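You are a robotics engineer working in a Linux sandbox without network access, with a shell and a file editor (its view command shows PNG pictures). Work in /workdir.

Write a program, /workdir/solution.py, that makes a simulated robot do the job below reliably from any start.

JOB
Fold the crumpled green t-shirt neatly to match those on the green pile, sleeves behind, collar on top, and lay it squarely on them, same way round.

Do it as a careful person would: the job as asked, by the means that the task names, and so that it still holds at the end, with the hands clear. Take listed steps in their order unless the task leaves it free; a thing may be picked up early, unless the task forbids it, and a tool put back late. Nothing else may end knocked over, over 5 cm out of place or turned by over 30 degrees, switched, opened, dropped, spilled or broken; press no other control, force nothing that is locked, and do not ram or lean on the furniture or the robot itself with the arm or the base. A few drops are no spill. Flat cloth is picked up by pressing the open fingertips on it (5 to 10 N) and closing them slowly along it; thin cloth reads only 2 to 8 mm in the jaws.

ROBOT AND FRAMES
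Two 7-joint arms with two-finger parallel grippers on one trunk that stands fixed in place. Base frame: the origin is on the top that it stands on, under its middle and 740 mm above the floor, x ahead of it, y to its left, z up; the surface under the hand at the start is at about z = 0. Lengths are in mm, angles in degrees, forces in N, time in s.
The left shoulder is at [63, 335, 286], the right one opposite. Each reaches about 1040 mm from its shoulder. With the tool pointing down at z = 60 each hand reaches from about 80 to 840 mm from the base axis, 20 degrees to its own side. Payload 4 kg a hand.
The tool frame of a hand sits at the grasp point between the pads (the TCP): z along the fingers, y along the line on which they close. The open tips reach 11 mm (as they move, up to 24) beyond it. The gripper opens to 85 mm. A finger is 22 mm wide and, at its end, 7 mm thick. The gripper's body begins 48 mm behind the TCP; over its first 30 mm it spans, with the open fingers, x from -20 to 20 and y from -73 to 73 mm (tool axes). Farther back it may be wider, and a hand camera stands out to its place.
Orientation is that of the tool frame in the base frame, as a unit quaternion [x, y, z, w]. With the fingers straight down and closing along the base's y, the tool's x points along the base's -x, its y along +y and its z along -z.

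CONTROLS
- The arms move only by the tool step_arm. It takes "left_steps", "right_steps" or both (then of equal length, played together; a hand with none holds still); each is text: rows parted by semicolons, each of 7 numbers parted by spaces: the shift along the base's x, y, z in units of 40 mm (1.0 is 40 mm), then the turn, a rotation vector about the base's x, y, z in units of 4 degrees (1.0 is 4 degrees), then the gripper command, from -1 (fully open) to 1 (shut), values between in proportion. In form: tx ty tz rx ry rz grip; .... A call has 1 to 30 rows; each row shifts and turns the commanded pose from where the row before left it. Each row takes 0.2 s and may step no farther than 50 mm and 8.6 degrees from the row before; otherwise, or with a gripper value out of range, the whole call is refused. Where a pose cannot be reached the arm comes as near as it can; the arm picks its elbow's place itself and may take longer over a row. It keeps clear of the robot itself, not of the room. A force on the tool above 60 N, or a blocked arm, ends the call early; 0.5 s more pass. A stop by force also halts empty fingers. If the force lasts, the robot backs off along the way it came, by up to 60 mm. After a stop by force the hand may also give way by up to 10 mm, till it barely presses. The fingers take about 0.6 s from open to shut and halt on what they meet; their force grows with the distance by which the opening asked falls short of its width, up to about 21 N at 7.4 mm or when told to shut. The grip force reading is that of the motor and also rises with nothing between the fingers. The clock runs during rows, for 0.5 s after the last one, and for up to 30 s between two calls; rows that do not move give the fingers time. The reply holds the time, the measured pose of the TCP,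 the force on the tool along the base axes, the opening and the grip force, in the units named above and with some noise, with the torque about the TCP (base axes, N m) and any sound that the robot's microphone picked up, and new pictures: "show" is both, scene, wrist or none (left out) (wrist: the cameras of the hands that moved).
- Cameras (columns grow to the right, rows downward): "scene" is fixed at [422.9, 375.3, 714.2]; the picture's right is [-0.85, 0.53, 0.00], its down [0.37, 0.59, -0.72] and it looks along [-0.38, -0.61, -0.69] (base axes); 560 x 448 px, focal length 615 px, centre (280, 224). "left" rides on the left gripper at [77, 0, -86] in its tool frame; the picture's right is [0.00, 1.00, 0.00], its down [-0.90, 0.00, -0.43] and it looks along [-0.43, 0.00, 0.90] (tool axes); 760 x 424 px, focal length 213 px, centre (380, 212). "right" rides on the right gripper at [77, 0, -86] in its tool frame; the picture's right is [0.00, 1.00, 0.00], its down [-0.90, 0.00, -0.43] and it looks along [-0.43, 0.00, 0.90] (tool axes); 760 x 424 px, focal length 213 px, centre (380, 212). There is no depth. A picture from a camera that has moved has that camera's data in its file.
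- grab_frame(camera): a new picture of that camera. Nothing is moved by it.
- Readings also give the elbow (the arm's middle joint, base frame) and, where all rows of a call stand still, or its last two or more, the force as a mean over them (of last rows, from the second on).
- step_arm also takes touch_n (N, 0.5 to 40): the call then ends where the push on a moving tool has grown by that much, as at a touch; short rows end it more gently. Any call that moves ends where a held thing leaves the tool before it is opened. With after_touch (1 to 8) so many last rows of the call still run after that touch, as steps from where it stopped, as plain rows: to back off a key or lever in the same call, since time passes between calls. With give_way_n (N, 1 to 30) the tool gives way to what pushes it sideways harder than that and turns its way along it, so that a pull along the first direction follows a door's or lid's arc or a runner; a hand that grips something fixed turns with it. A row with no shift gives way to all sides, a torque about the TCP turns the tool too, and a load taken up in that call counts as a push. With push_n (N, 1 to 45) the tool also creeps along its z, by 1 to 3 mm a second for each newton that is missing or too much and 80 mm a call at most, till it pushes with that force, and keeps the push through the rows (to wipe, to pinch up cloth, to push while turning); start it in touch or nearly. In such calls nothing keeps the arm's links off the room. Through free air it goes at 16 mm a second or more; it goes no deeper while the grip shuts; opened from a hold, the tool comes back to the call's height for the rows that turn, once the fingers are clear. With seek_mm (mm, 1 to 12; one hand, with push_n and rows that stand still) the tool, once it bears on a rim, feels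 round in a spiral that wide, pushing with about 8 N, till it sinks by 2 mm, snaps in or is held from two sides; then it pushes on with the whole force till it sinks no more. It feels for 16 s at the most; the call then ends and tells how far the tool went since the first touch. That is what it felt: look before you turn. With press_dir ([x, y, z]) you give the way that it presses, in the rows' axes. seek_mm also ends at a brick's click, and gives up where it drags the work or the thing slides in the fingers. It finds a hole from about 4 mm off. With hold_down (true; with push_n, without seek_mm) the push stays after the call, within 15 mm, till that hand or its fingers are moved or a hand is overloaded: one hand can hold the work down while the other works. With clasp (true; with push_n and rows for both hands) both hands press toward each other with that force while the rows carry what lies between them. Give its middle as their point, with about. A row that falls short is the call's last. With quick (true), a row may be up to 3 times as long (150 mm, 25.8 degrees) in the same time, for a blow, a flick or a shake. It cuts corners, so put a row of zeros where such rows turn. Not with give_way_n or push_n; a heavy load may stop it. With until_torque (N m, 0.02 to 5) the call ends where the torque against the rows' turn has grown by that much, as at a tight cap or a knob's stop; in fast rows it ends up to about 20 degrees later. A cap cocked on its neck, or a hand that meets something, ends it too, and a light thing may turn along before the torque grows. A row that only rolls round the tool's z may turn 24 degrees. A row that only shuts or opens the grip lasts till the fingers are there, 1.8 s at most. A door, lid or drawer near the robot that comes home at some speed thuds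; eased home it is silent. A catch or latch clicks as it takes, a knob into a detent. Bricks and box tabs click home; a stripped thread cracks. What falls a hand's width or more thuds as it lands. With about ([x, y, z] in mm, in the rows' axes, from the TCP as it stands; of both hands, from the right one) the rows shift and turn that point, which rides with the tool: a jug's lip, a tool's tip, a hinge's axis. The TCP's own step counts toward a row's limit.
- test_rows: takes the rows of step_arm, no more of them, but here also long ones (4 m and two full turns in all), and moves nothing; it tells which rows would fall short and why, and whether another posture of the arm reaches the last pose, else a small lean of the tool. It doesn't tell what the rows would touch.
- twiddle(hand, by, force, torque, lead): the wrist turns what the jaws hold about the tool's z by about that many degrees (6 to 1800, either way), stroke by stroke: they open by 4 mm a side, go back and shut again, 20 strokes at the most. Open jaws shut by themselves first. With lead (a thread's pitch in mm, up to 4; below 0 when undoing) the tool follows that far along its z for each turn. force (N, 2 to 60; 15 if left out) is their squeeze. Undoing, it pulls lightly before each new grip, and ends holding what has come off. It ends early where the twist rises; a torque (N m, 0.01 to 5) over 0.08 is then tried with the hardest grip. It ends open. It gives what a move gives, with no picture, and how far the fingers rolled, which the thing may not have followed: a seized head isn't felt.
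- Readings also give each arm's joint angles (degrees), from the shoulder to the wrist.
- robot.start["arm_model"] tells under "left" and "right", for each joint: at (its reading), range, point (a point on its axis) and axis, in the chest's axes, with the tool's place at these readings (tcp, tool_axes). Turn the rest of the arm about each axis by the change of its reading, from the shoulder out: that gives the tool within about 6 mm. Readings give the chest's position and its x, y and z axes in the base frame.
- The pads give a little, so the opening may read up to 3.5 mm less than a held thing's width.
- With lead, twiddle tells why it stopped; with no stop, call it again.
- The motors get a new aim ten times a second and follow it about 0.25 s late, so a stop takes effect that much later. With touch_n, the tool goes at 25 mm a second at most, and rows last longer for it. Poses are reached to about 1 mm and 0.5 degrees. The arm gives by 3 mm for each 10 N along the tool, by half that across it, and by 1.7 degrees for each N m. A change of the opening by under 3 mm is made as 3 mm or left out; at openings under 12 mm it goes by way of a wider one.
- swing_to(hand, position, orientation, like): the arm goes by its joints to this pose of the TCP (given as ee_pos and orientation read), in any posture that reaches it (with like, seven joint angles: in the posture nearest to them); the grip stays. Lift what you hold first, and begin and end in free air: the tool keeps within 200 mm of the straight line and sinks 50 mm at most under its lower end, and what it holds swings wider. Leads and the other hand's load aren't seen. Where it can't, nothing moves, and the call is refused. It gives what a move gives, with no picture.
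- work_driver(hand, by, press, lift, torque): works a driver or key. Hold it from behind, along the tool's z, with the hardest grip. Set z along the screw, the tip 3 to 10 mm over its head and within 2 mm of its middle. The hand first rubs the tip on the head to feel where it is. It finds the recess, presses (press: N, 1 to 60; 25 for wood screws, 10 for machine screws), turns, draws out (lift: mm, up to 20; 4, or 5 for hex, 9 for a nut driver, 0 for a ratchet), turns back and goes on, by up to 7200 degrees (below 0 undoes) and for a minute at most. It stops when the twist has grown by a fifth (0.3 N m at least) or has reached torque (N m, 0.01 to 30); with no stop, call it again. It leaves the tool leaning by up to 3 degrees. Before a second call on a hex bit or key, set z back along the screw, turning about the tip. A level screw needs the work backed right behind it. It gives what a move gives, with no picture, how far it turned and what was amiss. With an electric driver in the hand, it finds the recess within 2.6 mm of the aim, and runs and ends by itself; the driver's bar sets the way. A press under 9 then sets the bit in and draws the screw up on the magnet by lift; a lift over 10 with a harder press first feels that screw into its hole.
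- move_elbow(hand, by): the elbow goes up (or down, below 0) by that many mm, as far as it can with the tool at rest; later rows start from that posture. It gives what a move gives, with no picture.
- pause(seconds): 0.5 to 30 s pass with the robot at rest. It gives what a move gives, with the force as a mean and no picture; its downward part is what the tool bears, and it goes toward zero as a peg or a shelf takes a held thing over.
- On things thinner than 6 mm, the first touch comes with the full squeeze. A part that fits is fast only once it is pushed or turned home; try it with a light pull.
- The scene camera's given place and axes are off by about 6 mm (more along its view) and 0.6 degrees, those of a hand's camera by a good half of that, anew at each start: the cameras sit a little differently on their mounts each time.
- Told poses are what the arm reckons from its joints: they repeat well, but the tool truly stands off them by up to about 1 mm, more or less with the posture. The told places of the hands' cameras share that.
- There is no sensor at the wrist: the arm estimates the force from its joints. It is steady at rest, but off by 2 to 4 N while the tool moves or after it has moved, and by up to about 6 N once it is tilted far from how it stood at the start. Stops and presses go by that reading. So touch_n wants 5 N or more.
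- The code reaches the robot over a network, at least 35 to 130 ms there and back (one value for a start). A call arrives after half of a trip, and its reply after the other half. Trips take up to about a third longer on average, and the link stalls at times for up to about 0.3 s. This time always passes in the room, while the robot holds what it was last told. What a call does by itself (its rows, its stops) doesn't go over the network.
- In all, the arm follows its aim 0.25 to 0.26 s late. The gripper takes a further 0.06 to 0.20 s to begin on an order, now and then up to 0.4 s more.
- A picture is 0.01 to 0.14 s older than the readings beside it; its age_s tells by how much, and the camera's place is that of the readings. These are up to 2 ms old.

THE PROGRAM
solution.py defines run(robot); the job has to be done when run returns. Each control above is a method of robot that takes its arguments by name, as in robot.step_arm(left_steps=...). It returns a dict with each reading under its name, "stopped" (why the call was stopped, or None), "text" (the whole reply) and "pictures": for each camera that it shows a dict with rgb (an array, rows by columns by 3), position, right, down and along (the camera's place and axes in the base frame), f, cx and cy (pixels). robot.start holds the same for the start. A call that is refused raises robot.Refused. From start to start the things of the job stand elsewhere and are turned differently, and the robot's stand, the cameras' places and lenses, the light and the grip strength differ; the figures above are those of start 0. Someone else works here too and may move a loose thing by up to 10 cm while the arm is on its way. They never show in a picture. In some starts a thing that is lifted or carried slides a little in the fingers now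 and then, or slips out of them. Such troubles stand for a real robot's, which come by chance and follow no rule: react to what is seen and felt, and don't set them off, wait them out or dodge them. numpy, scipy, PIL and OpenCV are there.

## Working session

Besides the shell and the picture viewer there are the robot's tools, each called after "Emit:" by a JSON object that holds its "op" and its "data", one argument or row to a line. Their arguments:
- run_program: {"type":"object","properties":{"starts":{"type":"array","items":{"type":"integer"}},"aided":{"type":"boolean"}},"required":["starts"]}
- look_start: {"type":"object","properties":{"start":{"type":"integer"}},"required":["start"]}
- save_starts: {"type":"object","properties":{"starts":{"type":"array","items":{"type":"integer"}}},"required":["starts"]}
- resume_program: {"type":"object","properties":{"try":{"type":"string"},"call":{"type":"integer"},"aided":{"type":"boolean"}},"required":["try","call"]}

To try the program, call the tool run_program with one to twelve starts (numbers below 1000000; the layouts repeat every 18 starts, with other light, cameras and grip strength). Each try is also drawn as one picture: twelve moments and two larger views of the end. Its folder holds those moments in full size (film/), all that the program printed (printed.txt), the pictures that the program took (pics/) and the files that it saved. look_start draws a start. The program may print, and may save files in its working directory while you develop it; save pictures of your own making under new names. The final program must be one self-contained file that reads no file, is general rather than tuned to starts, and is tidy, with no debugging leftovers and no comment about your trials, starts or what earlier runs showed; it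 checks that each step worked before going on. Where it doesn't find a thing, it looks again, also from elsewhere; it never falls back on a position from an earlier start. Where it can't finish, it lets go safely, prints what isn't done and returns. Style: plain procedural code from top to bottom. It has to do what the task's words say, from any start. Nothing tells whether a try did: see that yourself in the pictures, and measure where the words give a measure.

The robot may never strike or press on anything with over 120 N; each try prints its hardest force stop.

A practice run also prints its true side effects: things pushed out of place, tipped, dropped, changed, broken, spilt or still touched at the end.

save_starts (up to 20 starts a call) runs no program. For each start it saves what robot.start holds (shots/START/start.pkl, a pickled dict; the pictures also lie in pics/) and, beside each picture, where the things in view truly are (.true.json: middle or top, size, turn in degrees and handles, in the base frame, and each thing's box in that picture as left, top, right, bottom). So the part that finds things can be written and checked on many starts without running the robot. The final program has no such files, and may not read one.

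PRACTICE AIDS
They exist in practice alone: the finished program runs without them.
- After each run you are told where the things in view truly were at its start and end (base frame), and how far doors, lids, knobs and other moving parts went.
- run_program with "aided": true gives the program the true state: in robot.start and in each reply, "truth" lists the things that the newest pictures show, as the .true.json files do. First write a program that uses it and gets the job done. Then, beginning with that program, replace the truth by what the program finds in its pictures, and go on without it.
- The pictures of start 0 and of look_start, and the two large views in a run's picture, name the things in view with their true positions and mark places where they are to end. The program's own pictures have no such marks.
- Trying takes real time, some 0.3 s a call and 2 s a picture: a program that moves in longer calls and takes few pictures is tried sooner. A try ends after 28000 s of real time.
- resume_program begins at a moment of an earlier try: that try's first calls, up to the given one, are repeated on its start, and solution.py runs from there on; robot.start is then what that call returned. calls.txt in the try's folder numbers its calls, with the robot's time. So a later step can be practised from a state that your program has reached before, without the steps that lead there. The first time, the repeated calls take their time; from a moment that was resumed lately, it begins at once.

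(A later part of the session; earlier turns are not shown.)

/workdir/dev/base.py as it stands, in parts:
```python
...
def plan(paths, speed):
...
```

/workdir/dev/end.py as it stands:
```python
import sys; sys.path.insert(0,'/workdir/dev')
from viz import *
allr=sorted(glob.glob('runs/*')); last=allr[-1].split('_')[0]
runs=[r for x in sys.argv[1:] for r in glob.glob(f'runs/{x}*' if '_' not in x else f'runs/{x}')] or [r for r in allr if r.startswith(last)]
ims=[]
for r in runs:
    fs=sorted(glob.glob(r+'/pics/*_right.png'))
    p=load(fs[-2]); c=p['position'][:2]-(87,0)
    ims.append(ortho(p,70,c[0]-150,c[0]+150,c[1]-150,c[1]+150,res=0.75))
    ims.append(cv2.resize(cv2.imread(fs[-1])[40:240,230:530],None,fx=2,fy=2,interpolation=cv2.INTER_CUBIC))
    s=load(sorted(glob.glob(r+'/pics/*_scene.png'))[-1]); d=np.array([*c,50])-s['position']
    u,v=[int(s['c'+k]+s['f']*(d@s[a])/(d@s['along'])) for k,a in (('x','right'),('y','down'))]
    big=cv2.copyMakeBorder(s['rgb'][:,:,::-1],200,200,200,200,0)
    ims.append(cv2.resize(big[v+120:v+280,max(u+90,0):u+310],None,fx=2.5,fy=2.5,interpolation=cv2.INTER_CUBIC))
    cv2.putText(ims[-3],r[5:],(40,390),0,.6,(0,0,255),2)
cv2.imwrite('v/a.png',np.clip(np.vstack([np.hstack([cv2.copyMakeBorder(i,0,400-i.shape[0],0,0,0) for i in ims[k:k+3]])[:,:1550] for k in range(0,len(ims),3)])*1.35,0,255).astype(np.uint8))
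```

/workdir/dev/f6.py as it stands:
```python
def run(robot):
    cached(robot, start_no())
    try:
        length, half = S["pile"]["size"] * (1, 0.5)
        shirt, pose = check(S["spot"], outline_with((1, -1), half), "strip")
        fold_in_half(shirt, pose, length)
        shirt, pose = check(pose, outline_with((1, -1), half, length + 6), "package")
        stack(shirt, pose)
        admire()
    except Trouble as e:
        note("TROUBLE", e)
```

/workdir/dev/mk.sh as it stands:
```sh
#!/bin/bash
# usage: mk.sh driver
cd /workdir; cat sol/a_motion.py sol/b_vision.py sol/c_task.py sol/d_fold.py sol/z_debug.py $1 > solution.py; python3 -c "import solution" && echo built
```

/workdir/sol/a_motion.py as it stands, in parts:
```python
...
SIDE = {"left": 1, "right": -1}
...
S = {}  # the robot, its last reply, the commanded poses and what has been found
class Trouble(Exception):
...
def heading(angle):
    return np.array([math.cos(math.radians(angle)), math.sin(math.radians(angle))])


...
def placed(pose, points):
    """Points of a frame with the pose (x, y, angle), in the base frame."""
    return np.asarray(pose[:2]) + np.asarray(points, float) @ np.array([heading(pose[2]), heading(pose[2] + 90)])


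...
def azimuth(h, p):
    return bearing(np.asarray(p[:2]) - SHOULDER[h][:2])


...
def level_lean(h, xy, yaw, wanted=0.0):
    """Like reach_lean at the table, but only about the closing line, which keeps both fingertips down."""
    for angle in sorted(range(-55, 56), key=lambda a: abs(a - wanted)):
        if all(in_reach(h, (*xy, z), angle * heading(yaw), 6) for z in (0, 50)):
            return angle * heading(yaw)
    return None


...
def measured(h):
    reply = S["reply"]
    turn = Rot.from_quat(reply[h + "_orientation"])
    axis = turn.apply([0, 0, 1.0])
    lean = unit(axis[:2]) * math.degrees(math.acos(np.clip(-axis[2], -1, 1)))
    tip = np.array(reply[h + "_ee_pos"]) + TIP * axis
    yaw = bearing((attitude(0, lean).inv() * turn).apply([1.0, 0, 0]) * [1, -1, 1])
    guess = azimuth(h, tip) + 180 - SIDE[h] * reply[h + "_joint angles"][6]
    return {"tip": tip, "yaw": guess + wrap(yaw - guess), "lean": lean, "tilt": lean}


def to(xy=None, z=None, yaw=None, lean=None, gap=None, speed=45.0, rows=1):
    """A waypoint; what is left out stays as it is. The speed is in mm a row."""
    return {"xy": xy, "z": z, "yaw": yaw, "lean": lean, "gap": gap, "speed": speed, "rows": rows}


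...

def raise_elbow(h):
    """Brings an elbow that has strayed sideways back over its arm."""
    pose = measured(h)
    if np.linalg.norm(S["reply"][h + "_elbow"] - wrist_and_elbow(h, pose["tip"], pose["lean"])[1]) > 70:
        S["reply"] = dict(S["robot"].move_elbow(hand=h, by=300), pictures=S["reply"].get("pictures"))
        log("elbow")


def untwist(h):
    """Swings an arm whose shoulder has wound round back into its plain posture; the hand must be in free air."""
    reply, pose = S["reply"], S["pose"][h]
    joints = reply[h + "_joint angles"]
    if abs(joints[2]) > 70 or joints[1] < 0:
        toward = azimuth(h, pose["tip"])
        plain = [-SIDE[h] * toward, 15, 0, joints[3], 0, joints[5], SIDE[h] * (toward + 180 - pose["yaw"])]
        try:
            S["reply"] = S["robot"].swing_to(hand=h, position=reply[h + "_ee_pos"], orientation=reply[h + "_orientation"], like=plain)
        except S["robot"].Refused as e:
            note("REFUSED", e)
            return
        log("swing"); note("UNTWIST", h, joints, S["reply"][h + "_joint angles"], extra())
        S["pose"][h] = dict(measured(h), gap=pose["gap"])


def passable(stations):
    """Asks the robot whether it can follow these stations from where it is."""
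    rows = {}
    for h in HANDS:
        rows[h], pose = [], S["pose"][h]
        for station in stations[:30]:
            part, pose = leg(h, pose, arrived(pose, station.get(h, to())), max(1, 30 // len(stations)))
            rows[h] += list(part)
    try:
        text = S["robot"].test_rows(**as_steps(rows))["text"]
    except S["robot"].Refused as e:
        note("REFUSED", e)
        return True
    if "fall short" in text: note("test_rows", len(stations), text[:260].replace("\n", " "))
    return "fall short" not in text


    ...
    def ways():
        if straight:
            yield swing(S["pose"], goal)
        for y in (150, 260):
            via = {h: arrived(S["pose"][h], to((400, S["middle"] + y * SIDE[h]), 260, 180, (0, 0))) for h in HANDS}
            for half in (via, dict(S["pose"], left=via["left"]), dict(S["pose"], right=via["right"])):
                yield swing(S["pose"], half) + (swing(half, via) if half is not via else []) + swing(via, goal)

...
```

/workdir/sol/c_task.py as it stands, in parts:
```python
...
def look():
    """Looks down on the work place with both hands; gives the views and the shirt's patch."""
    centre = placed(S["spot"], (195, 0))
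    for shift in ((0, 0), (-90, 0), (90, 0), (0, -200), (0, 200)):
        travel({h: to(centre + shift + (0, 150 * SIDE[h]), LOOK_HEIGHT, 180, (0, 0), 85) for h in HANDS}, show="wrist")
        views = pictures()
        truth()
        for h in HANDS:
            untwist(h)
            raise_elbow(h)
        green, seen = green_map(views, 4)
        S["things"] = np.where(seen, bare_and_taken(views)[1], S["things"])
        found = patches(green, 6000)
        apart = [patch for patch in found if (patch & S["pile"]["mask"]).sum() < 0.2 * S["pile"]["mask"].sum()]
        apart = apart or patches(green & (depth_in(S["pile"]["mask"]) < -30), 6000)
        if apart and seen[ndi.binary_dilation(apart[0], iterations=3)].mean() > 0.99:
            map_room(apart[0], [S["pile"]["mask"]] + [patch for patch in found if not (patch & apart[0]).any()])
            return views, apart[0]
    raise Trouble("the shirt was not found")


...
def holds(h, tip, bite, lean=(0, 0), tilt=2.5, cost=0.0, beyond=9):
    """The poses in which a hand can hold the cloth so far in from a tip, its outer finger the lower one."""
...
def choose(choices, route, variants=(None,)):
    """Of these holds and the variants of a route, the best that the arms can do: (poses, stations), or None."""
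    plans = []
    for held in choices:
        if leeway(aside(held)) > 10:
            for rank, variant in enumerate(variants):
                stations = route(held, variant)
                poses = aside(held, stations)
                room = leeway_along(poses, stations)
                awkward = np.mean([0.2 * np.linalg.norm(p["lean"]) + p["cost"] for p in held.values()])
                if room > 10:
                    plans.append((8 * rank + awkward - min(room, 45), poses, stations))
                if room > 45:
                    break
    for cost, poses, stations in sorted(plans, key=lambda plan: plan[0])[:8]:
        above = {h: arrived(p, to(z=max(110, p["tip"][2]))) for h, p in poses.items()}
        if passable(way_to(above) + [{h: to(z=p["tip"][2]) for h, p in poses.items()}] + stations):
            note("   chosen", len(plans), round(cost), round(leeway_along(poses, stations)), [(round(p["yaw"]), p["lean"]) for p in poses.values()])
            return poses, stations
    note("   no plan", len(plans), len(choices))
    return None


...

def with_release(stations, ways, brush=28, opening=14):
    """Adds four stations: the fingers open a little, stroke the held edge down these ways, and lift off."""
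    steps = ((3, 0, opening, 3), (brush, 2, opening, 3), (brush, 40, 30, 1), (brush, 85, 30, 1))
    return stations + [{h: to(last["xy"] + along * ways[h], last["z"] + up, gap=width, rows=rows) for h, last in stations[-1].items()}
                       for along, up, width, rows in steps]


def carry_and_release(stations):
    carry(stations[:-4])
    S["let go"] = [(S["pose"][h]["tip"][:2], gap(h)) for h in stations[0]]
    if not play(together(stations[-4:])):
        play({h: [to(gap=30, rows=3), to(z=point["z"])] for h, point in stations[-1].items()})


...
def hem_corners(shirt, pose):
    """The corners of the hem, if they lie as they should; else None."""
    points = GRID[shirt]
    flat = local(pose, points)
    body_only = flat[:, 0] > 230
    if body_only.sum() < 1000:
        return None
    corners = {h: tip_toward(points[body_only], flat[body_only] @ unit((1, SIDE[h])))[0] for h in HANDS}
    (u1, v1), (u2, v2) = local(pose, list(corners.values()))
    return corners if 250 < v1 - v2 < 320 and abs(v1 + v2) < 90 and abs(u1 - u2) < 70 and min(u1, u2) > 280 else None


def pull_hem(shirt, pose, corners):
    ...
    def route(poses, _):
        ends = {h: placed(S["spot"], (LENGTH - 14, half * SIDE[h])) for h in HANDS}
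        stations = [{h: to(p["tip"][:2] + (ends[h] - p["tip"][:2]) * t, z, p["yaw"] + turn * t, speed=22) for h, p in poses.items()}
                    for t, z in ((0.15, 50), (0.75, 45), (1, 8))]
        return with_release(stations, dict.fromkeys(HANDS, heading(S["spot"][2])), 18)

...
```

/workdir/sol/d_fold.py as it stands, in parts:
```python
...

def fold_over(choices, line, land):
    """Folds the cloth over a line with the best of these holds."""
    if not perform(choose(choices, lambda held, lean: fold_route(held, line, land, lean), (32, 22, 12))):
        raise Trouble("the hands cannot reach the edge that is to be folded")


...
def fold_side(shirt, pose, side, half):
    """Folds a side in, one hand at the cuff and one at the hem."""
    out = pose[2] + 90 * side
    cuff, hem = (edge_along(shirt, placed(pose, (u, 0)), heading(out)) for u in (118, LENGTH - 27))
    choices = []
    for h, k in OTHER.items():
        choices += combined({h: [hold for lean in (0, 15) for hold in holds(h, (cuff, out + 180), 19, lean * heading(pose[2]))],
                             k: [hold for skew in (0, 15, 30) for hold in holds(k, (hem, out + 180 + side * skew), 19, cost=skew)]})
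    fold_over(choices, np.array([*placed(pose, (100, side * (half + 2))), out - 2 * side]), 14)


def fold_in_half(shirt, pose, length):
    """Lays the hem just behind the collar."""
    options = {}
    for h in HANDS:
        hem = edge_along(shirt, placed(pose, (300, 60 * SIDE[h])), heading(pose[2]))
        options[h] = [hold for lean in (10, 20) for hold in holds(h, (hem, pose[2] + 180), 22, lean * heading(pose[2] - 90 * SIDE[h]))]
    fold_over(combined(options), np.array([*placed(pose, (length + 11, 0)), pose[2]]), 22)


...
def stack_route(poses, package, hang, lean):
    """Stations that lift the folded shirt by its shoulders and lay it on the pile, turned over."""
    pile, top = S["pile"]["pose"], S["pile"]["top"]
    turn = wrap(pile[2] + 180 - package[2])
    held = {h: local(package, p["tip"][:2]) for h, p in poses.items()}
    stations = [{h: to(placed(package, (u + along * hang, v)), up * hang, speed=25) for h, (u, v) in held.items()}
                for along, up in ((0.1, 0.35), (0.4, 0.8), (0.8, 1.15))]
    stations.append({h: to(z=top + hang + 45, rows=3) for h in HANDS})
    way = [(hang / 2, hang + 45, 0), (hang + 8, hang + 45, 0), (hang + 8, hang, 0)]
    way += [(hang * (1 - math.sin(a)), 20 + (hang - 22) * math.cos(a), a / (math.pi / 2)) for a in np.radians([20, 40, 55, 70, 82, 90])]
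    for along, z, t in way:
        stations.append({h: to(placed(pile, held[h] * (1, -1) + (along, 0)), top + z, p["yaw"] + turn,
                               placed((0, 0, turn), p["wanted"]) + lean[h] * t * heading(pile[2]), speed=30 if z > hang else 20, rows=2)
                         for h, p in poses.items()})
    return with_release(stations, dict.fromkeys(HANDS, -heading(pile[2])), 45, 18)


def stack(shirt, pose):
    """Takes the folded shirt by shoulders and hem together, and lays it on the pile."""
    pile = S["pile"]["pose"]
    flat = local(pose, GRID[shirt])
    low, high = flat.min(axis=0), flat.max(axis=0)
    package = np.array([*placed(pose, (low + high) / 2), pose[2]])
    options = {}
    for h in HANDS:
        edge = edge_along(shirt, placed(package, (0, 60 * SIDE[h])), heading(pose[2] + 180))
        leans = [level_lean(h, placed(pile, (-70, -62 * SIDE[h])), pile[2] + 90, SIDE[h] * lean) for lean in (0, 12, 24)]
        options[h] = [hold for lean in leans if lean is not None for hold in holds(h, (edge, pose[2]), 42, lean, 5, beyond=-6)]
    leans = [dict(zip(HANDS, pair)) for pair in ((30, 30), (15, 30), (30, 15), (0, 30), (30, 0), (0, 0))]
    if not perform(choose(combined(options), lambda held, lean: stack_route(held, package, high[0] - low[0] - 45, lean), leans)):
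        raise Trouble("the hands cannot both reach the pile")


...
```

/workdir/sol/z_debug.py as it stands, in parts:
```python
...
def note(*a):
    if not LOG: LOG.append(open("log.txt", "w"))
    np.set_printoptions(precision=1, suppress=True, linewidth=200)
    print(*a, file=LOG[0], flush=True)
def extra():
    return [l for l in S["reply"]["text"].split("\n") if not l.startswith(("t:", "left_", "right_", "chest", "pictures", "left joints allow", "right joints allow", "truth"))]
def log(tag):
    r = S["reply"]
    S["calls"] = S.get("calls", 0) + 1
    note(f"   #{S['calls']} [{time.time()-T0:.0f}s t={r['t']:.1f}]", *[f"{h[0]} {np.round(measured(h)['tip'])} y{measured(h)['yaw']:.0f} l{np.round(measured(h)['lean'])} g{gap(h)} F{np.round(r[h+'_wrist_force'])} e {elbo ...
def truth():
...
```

```bash
cd /workdir; python3 - <<'E'
s=open('sol/c_task.py').read()
a=s.index('def with_release(');b=s.index('def carry_and_release')
s=s[:a]+'''def with_release(stations, ways, brush=28, opening=14):
    """Adds four stations: the fingers open a little, stroke the held edge down these ways, and lift off."""
    steps = ((3, 0, 1, opening, 3), (brush, 2, 1, opening, 3), (brush, 40, 0.7, 30, 1), (brush, 85, 0.4, 30, 1))
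    return stations + [{h: to(last["xy"] + along * ways[h], last["z"] + up, None, share * np.asarray(last["lean"]), width, rows=rows)
                        for h, last in stations[-1].items()} for along, up, share, width, rows in steps]


'''+s[b:]
s=s.replace('''z, p["yaw"] + turn * t, speed=22)''','''z, p["yaw"] + turn * t, p["lean"], speed=22)''')
open('sol/c_task.py','w').write(s)
s=open('sol/a_motion.py').read()
s=s.replace('''    if abs(joints[2]) > 70 or joints[1] < 0:''','''    if abs(joints[2]) > 70 or abs(joints[4]) > 70 or min(joints[1], joints[5]) < 0:''').replace("joints[3], 0, joints[5], SIDE","joints[3], 0, abs(joints[5]), SIDE")
s=s.replace('''    guess = azimuth(h, tip) + 180 - SIDE[h] * reply[h + "_joint angles"][6]
''','''    guess = azimuth(h, tip) + 180 - SIDE[h] * reply[h + "_joint angles"][6] * (reply[h + "_joint angles"][5] > 0)
''')
s=s.replace("whose shoulder has wound round","whose joints have wound round")
open('sol/a_motion.py','w').write(s)
s=open('sol/d_fold.py').read()
s=s.replace("def fold_over(choices, line, land):","def fold_over(choices, line, land, leans):").replace("lean), (32, 22, 12))):","lean), leans)):").replace("out - 2 * side]), 14)","out - 2 * side]), 14, (32, 22, 12))").replace("pose[2]]), 22)","pose[2]]), 22, (22, 12))")
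open('sol/d_fold.py','w').write(s)
s=open('sol/z_debug.py').read()
s=s.replace("j {np.round(r[h+'_joint angles'][:3]).astype(int)} j7 {r[h+'_joint angles'][6]:.0f}","j {' '.join(str(round(a)) for a in r[h+'_joint angles'])}")
open('sol/z_debug.py','w').write(s)
E
dev/mk.sh dev/f6.py
```

```text
built
```

Emit:
{"op": "resume_program", "data": {
  "try": "032_start0",
  "call": 82,
  "aided": true
}}

```text
start 0: the program ran to its end; ended at 277 s after 18 calls; force stops 0; side effects: none; picture: runs/039_start0/film.png
truly, at the start (base frame, mm): green t-shirt middle [295.0, -144.0, 22.0], its own corners (two of the hem, then the upper outer ends) [[233.0, -182.0, 17.0], [240.0, -151.0, 2.0], [294.0, -173.0, 1.0], [255.0, -35.0, 1.0]], the middle of its top edge [331.0, -133.0, 4.0], 23% lying open; folded green t-shirt middle [284.0, -482.0, 51.0], turned -90.0 degrees; folded green t-shirt middle [279.0, -481.0, 30.0], turned -89.0 degrees; folded green t-shirt middle [285.0, -487.0, 10.0], turned -91.0 degrees; folded purple t-shirt middle [554.0, -346.0, 30.0], turned -89.0 degrees; folded purple t-shirt middle [560.0, -352.0, 10.0], turned -91.0 degrees; peg basket middle [575.0, 210.0, 25.0], turned -90.0 degrees
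truly, at the end (base frame, mm): green t-shirt middle [342.0, -58.0, 12.0], its own corners (two of the hem, then the upper outer ends) [[259.0, -29.0, 5.0], [258.0, -91.0, 7.0], [319.0, -34.0, 18.0], [315.0, -98.0, 12.0]], the middle of its top edge [238.0, -48.0, 2.0], 29% lying open; folded purple t-shirt middle [554.0, -346.0, 30.0], turned -89.0 degrees
```

```bash
cd /workdir; tail -n 19 $(ls -d runs/* | tail -1)/log.txt | cut -c1-240; rm -f v/a.png; python3 dev/end.py
```

```text
   #3 [10s t=253.6] l [605.   4.  29.] y270 l[ -3. -10.] g30.8 F[-1.  1. -0.] e -116 j 45 62 44 66 -52 70 -87 | r [ 608. -115.   31.] y90 l[-2. 10.] g31.6 F[-2.  2.  0.] e -63 j 27 53 22 76 -33 58 -84 |
   #4 [16s t=255.3] l [605.   3.   3.] y270 l[ -3. -10.] g31.6 F[-1.  0.  5.] e -116 j 44 64 43 66 -54 68 -86 | r [ 609. -115.    3.] y90 l[-2. 10.] g32.0 F[-2.  1.  4.] e -62 j 26 55 21 76 -34 56 -83 |
   #5 [30s t=257.9] l [592.   4.  17.] y270 l[ -2. -10.] g4.0 F[-1. -0.  1.] e -120 j 46 61 43 70 -53 67 -85 | r [ 594. -115.   18.] y90 l[-2. 10.] g4.0 F[-1.  0. -1.] e -62 j 27 53 22 79 -34 55 -83 |
   #6 [53s t=263.2] l [277.   4.  21.] y270 l[ 22. -10.] g4.0 F[-2.  1.  1.] e -9 j 74 34 5 137 -63 -16 -96 | r [ 273. -115.   22.] y90 l[13.  1.] g4.0 F[-0.  0.  1.] e -58 j 75 29 24 143 -24 2 -121 |
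   #7 [63s t=267.4] l [249.   5. 106.] y270 l[ 9. -4.] g29.6 F[-1.  1.  1.] e -172 j 115 33 70 124 -42 41 -108 | r [ 245. -115.  108.] y90 l[9. 4.] g30.0 F[-2.  1. -1.] e -56 j 99 11 52 140 -11 25 -130 |
   #8 [66s t=270.5] l [423.  90. 399.] y180 l[-0.  0.] g85.2 F[-2. -0. -1.] e -82 j 67 22 55 66 -18 101 -17 | r [ 423. -210.  400.] y180 l[0. 0.] g85.2 F[-2. -1. -1.] e -52 j 57 11 50 76 -9 97 -8 |
   truth [[259, -29, 5], [258, -91, 7], [319, -34, 18], [315, -98, 12]] neck [238.0, -48.0, 2.0] open 0.29 top 36.0
   #9 [67s t=271.8] l [423.  90. 399.] y180 l[-0. -0.] g85.2 F[ 0.  0. -0.] e -63 j 61 20 44 66 -14 100 -21 | r [ 423. -210.  400.] y180 l[0. 0.] g85.2 F[-1.  1. -0.] e -52 j 57 11 50 76 -9 97 -8 |
CHECK package [231.2 -55.5  -0.4] 0.96 0.934 50:-88/86 110:-88/86 180:-85/85 u 4/203
test_rows 21 left hand would fall short: row 10, 11 (row 10: the arm would meet the other arm; short by 8.0 mm and 0.0 degrees; no clear posture reaches the last pose from here; it does with the tool turned by [1.0, -13.0, 7.0] degrees abou
test_rows 21 left hand would fall short: row 10, 11 (row 10: the arm would meet the other arm; short by 7.0 mm and 0.0 degrees; no clear posture reaches the last pose from here; it does with the tool turned by [1.0, -13.0, 7.0] degrees abou
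test_rows 21 left hand would fall short: row 10, 11 (row 10: the arm would meet the other arm; short by 7.0 mm and 0.0 degrees; no clear posture reaches the last pose from here; it does with the tool turned by [1.0, -13.0, 7.0] degrees abou
test_rows 21 left hand would fall short: row 10, 11 (row 10: the arm would meet the other arm; short by 8.0 mm and 0.0 degrees; no clear posture reaches the last pose from here; it does with the tool turned by [0.0, -13.0, 7.0] degrees abou
test_rows 21 left hand would fall short: row 10, 11 (row 10: the arm would meet the other arm; short by 5.0 mm and 0.0 degrees; no clear posture reaches the last pose from here; it does with the tool turned by [1.0, -13.0, 7.0] degrees abou
test_rows 21 left hand would fall short: row 10, 11 (row 10: the arm would meet the other arm; short by 5.0 mm and 0.0 degrees; no clear posture reaches the last pose from here; it does with the tool turned by [1.0, -13.0, 7.0] degrees abou
test_rows 21 left hand would fall short: row 10, 11 (row 10: the arm would meet the other arm; short by 5.0 mm and 0.0 degrees; no clear posture reaches the last pose from here; it does with the tool turned by [1.0, -13.0, 7.0] degrees abou
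test_rows 21 left hand would fall short: row 10, 11 (row 10: the arm would meet the other arm; short by 7.0 mm and 0.0 degrees; no clear posture reaches the last pose from here; it does with the tool turned by [0.0, -13.0, 7.0] degrees abou
   no plan 36 36
TROUBLE the hands cannot both reach the pileTraceback (most recent call last):
  File "/workdir/dev/end.py", line 11, in <module>
    s=load(sorted(glob.glob(r+'/pics/*_scene.png'))[-1]); d=np.array([*c,50])-s['position']
           ~~~~~~~~~~~~~~~~~~~~~~~~~~~~~~~~~~~~~~~~^^^^
IndexError: list index out of range
```

View /workdir/v/a.png

```text
The path /workdir/v/a.png does not exist. Please provide a valid path.
```

```bash
cd /workdir; python3 - <<'E'
s=open('sol/a_motion.py').read()
a=s.index('def raise_elbow(');b=s.index('def passable(')
s=s[:a]+'''def untwist(h):
    """Swings an arm whose joints have drifted back into its plain posture, elbow up; the hand must be in free air."""
    reply, pose = S["reply"], S["pose"][h]
    joints = reply[h + "_joint angles"]
    if abs(joints[2]) > 25 or abs(joints[4]) > 25 or joints[5] < 0:
        toward = azimuth(h, pose["tip"])
        plain = [-SIDE[h] * toward, 15, 0, joints[3], 0, abs(joints[5]), SIDE[h] * (toward + 180 - pose["yaw"])]
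        try:
            S["reply"] = S["robot"].swing_to(hand=h, position=reply[h + "_ee_pos"], orientation=reply[h + "_orientation"], like=plain)
        except S["robot"].Refused as e:
            note("REFUSED", e)
            return
        log("swing")
        if extra(): note("UNTWIST", h, joints, extra())
        S["pose"][h] = dict(measured(h), gap=pose["gap"])


'''+s[b:]
open('sol/a_motion.py','w').write(s)
s=open('sol/c_task.py').read()
s=s.replace("            raise_elbow(h)\n","").replace("key=lambda plan: plan[0])[:8]:","key=lambda plan: plan[0])[:20]:")
open('sol/c_task.py','w').write(s)
s=open('sol/d_fold.py').read()
s=s.replace('''        leans = [level_lean(h, placed(pile, (-70, -62 * SIDE[h])), pile[2] + 90, SIDE[h] * lean) for lean in (0, 12, 24)]
        options[h] = [hold for lean in leans if lean is not None for hold in holds(h, (edge, pose[2]), 42, lean, 5, beyond=-6)]
''','''        options[h] = [hold for lean in (0, 12, 24, 36) for hold in holds(h, (edge, pose[2]), 42, lean * heading(pose[2] - 90 * SIDE[h]), 5, beyond=-6)]
''').replace('''    pile = S["pile"]["pose"]
    flat = local''','''    flat = local''')
s=s.replace("way = [(hang / 2, hang + 45, 0), (hang + 8, hang + 45, 0), (hang + 8, hang, 0)]","way = [(hang / 2, hang + 45, 0.2), (hang + 8, hang + 45, 0.6), (hang + 8, hang, 0.6)]").replace("a / (math.pi / 2)) for a","0.6 + 0.8 * a / math.pi) for a")
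s=s.replace("((30, 30), (15, 30), (30, 15), (0, 30), (30, 0), (0, 0))","((28, 28), (14, 28), (28, 14), (0, 28), (28, 0))")
open('sol/d_fold.py','w').write(s)
E
dev/mk.sh dev/f6.py; time python3 dev/t5.py TB
```

```text
built
== -632 284
B   no plan 0 16
the hands cannot reach the edge that is to be folded
T   chosen 8 -6 12 [(90, array([  5., -36.])), (90, array([  5., -17.]))]
== -582 334
B   no plan 0 16
the hands cannot reach the edge that is to be folded
T   chosen 20 -39 44 [(90, array([  5., -36.])), (90, array([ 5., -5.]))]
== -482 284
B   chosen 12 -12 14 [(270, array([ -3., -10.])), (90, array([-2., 10.]))]
T   chosen 23 -26 30 [(90, array([  5., -24.])), (90, array([5., 9.]))]
== -482 334
B   chosen 12 -14 16 [(270, array([ -3., -10.])), (90, array([-2., 10.]))]
T   chosen 25 -28 31 [(90, array([  5., -24.])), (90, array([ 5., 12.]))]
== -382 334
B   chosen 12 -16 18 [(270, array([ -3., -10.])), (90, array([-2., 10.]))]
T   chosen 15 -18 20 [(90, array([  5., -12.])), (90, array([ 5., 12.]))]
== -282 284
B   no plan 0 16
the hands cannot reach the edge that is to be folded
T   no plan 0 64
the hands cannot both reach the pile
real	0m45.999s
user	0m45.619s
sys	0m0.053s
```

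Emit:
{"op": "resume_program", "data": {
  "try": "032_start0",
  "call": 82,
  "aided": true
}}

```text
start 0: the program ran to its end; ended at 314 s after 22 calls; force stops 0; side effects: none; picture: runs/040_start0/film.png
truly, at the start (base frame, mm): green t-shirt middle [295.0, -144.0, 22.0], its own corners (two of the hem, then the upper outer ends) [[233.0, -182.0, 17.0], [240.0, -151.0, 2.0], [294.0, -173.0, 1.0], [255.0, -35.0, 1.0]], the middle of its top edge [331.0, -133.0, 4.0], 23% lying open; folded green t-shirt middle [284.0, -482.0, 51.0], turned -90.0 degrees; folded green t-shirt middle [279.0, -481.0, 30.0], turned -89.0 degrees; folded green t-shirt middle [285.0, -487.0, 10.0], turned -91.0 degrees; folded purple t-shirt middle [554.0, -346.0, 30.0], turned -89.0 degrees; folded purple t-shirt middle [560.0, -352.0, 10.0], turned -91.0 degrees; peg basket middle [575.0, 210.0, 25.0], turned -90.0 degrees
truly, at the end (base frame, mm): green t-shirt middle [251.0, -516.0, 75.0], its own corners (two of the hem, then the upper outer ends) [[357.0, -442.0, 77.0], [377.0, -510.0, 76.0], [265.0, -472.0, 69.0], [270.0, -526.0, 81.0]], the middle of its top edge [261.0, -583.0, 88.0], 32% lying open; folded green t-shirt middle [284.0, -482.0, 51.0], turned -90.0 degrees; folded purple t-shirt middle [554.0, -346.0, 30.0], turned -89.0 degrees; folded green t-shirt middle [279.0, -481.0, 30.0], turned -89.0 degrees; folded green t-shirt middle [285.0, -487.0, 10.0], turned -91.0 degrees; folded purple t-shirt middle [560.0, -352.0, 10.0], turned -91.0 degrees; guest tray middle [305.0, 430.0, 13.0], turned -90.0 degrees; peg basket middle [575.0, 210.0, 25.0], turned -90.0 degrees; guest soap middle [315.0, 642.0, 26.0], turned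 -94.0 degrees
```

```bash
cd /workdir; tail -n 14 $(ls -d runs/* | tail -1)/log.txt | cut -c1-240; rm -f v/a.png; python3 dev/end.py
```

```text
   #10 [59s t=273.3] l [422.  92. 400.] y180 l[0. 0.] g84.8 F[-1.  2. -1.] e 3 j 34 17 1 65 0 98 -33 | r [ 423. -208.  400.] y180 l[-0.  0.] g85.2 F[-1. -0.  1.] e -50 j 56 11 49 76 -9 97 -9 |
   #11 [60s t=276.4] l [422.  92. 400.] y180 l[0. 0.] g84.8 F[-1.  2. -1.] e 3 j 34 17 1 65 0 98 -33 | r [ 423. -209.  399.] y180 l[-0.  0.] g85.2 F[-1. -0. -0.] e 6 j 16 10 -3 74 0 96 -19 |
CHECK package [229.4 -55.8  -0.4] 0.96 0.942 50:-90/86 110:-87/87 180:-85/85 u 4/203
   chosen 23 -27 31 [(90, array([  4.8, -32. ])), (90, array([ 5., -0.]))]
   #12 [72s t=285.8] l [259.   3. 110.] y90 l[  4. -31.] g35.6 F[-1. -1.  1.] e 125 j 0 26 -53 141 -33 -5 79 | r [ 270. -118.  110.] y89 l[ 5. -0.] g36.8 F[-1.  1.  2.] e -8 j 57 13 9 131 4 33 -142 |
   #13 [74s t=286.8] l [259.   3.  30.] y89 l[  1. -27.] g35.6 F[-3. -1.  1.] e 150 j 11 42 -43 140 -30 -16 80 | r [ 270. -117.   31.] y89 l[ 5. -0.] g36.4 F[-0.  3.  1.] e -15 j 56 26 8 137 2 14 -141 |
   #14 [85s t=289.3] l [259.   3.   9.] y89 l[  2. -27.] g36.4 F[-2.  0. 10.] e 161 j 12 47 -42 141 -27 -22 79 | r [ 271. -117.    4.] y89 l[6. 0.] g36.0 F[-1. -1. 11.] e -17 j 56 31 8 138 1 7 -140 |
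   #15 [104s t=292.4] l [275.   3.  22.] y89 l[  3. -30.] g3.6 F[-1. -1.  0.] e 165 j 8 46 -44 141 -24 -22 79 | r [ 287. -117.   16.] y90 l[ 5. -0.] g5.2 F[-1.  1. -0.] e -14 j 52 30 7 135 1 12 -138 |
   #16 [136s t=299.1] l [ 235. -428.  252.] y92 l[ -8. -36.] g3.6 F[-1. -1.  2.] e 59 j 58 47 -24 57 -2 46 19 | r [ 226. -549.  253.] y92 l[-9. -0.] g4.8 F[-2.  1.  0.] e -9 j -2 2 44 112 6 73 -43 |
   #17 [162s t=303.7] l [ 340. -424.   74.] y92 l[-27. -37.] g3.6 F[-0. -3.  2.] e 68 j 44 77 -37 35 -10 58 43 | r [ 331. -544.   74.] y92 l[-27.  -1.] g4.8 F[-0.  1.  5.] e -111 j -3 44 37 101 -9 65 -47 |
   #18 [176s t=306.5] l [ 385. -423.  159.] y92 l[ -4. -30.] g30.4 F[-1. -1.  1.] e 43 j 53 63 -22 36 1 58 28 | r [ 376. -543.  159.] y92 l[-11.  -1.] g30.0 F[-2.  1. -1.] e -82 j -3 28 38 101 -10 65 -44 |
   #19 [181s t=311.8] l [441. 332. 299.] y180 l[-0.  0.] g85.2 F[-1. -1. -0.] e -4 j 5 10 7 92 -1 78 2 | r [ 293. -486.  230.] y180 l[-0.  0.] g85.2 F[2. 0. 2.] e 4 j -11 0 23 117 0 63 34 |
   truth [[357, -442, 77], [377, -510, 76], [265, -472, 69], [270, -526, 81]] neck [261.0, -583.0, 88.0] open 0.32 top 105.0
   #20 [183s t=314.0] l [441. 332. 299.] y180 l[-0.  0.] g85.2 F[-0. -1. -0.] e -4 j 5 10 7 92 -1 78 2 | r [ 443. -487.  152.] y180 l[-25.   0.] g85.2 F[-0.  1.  0.] e -51 j -6 41 21 79 -4 85 25 |
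```

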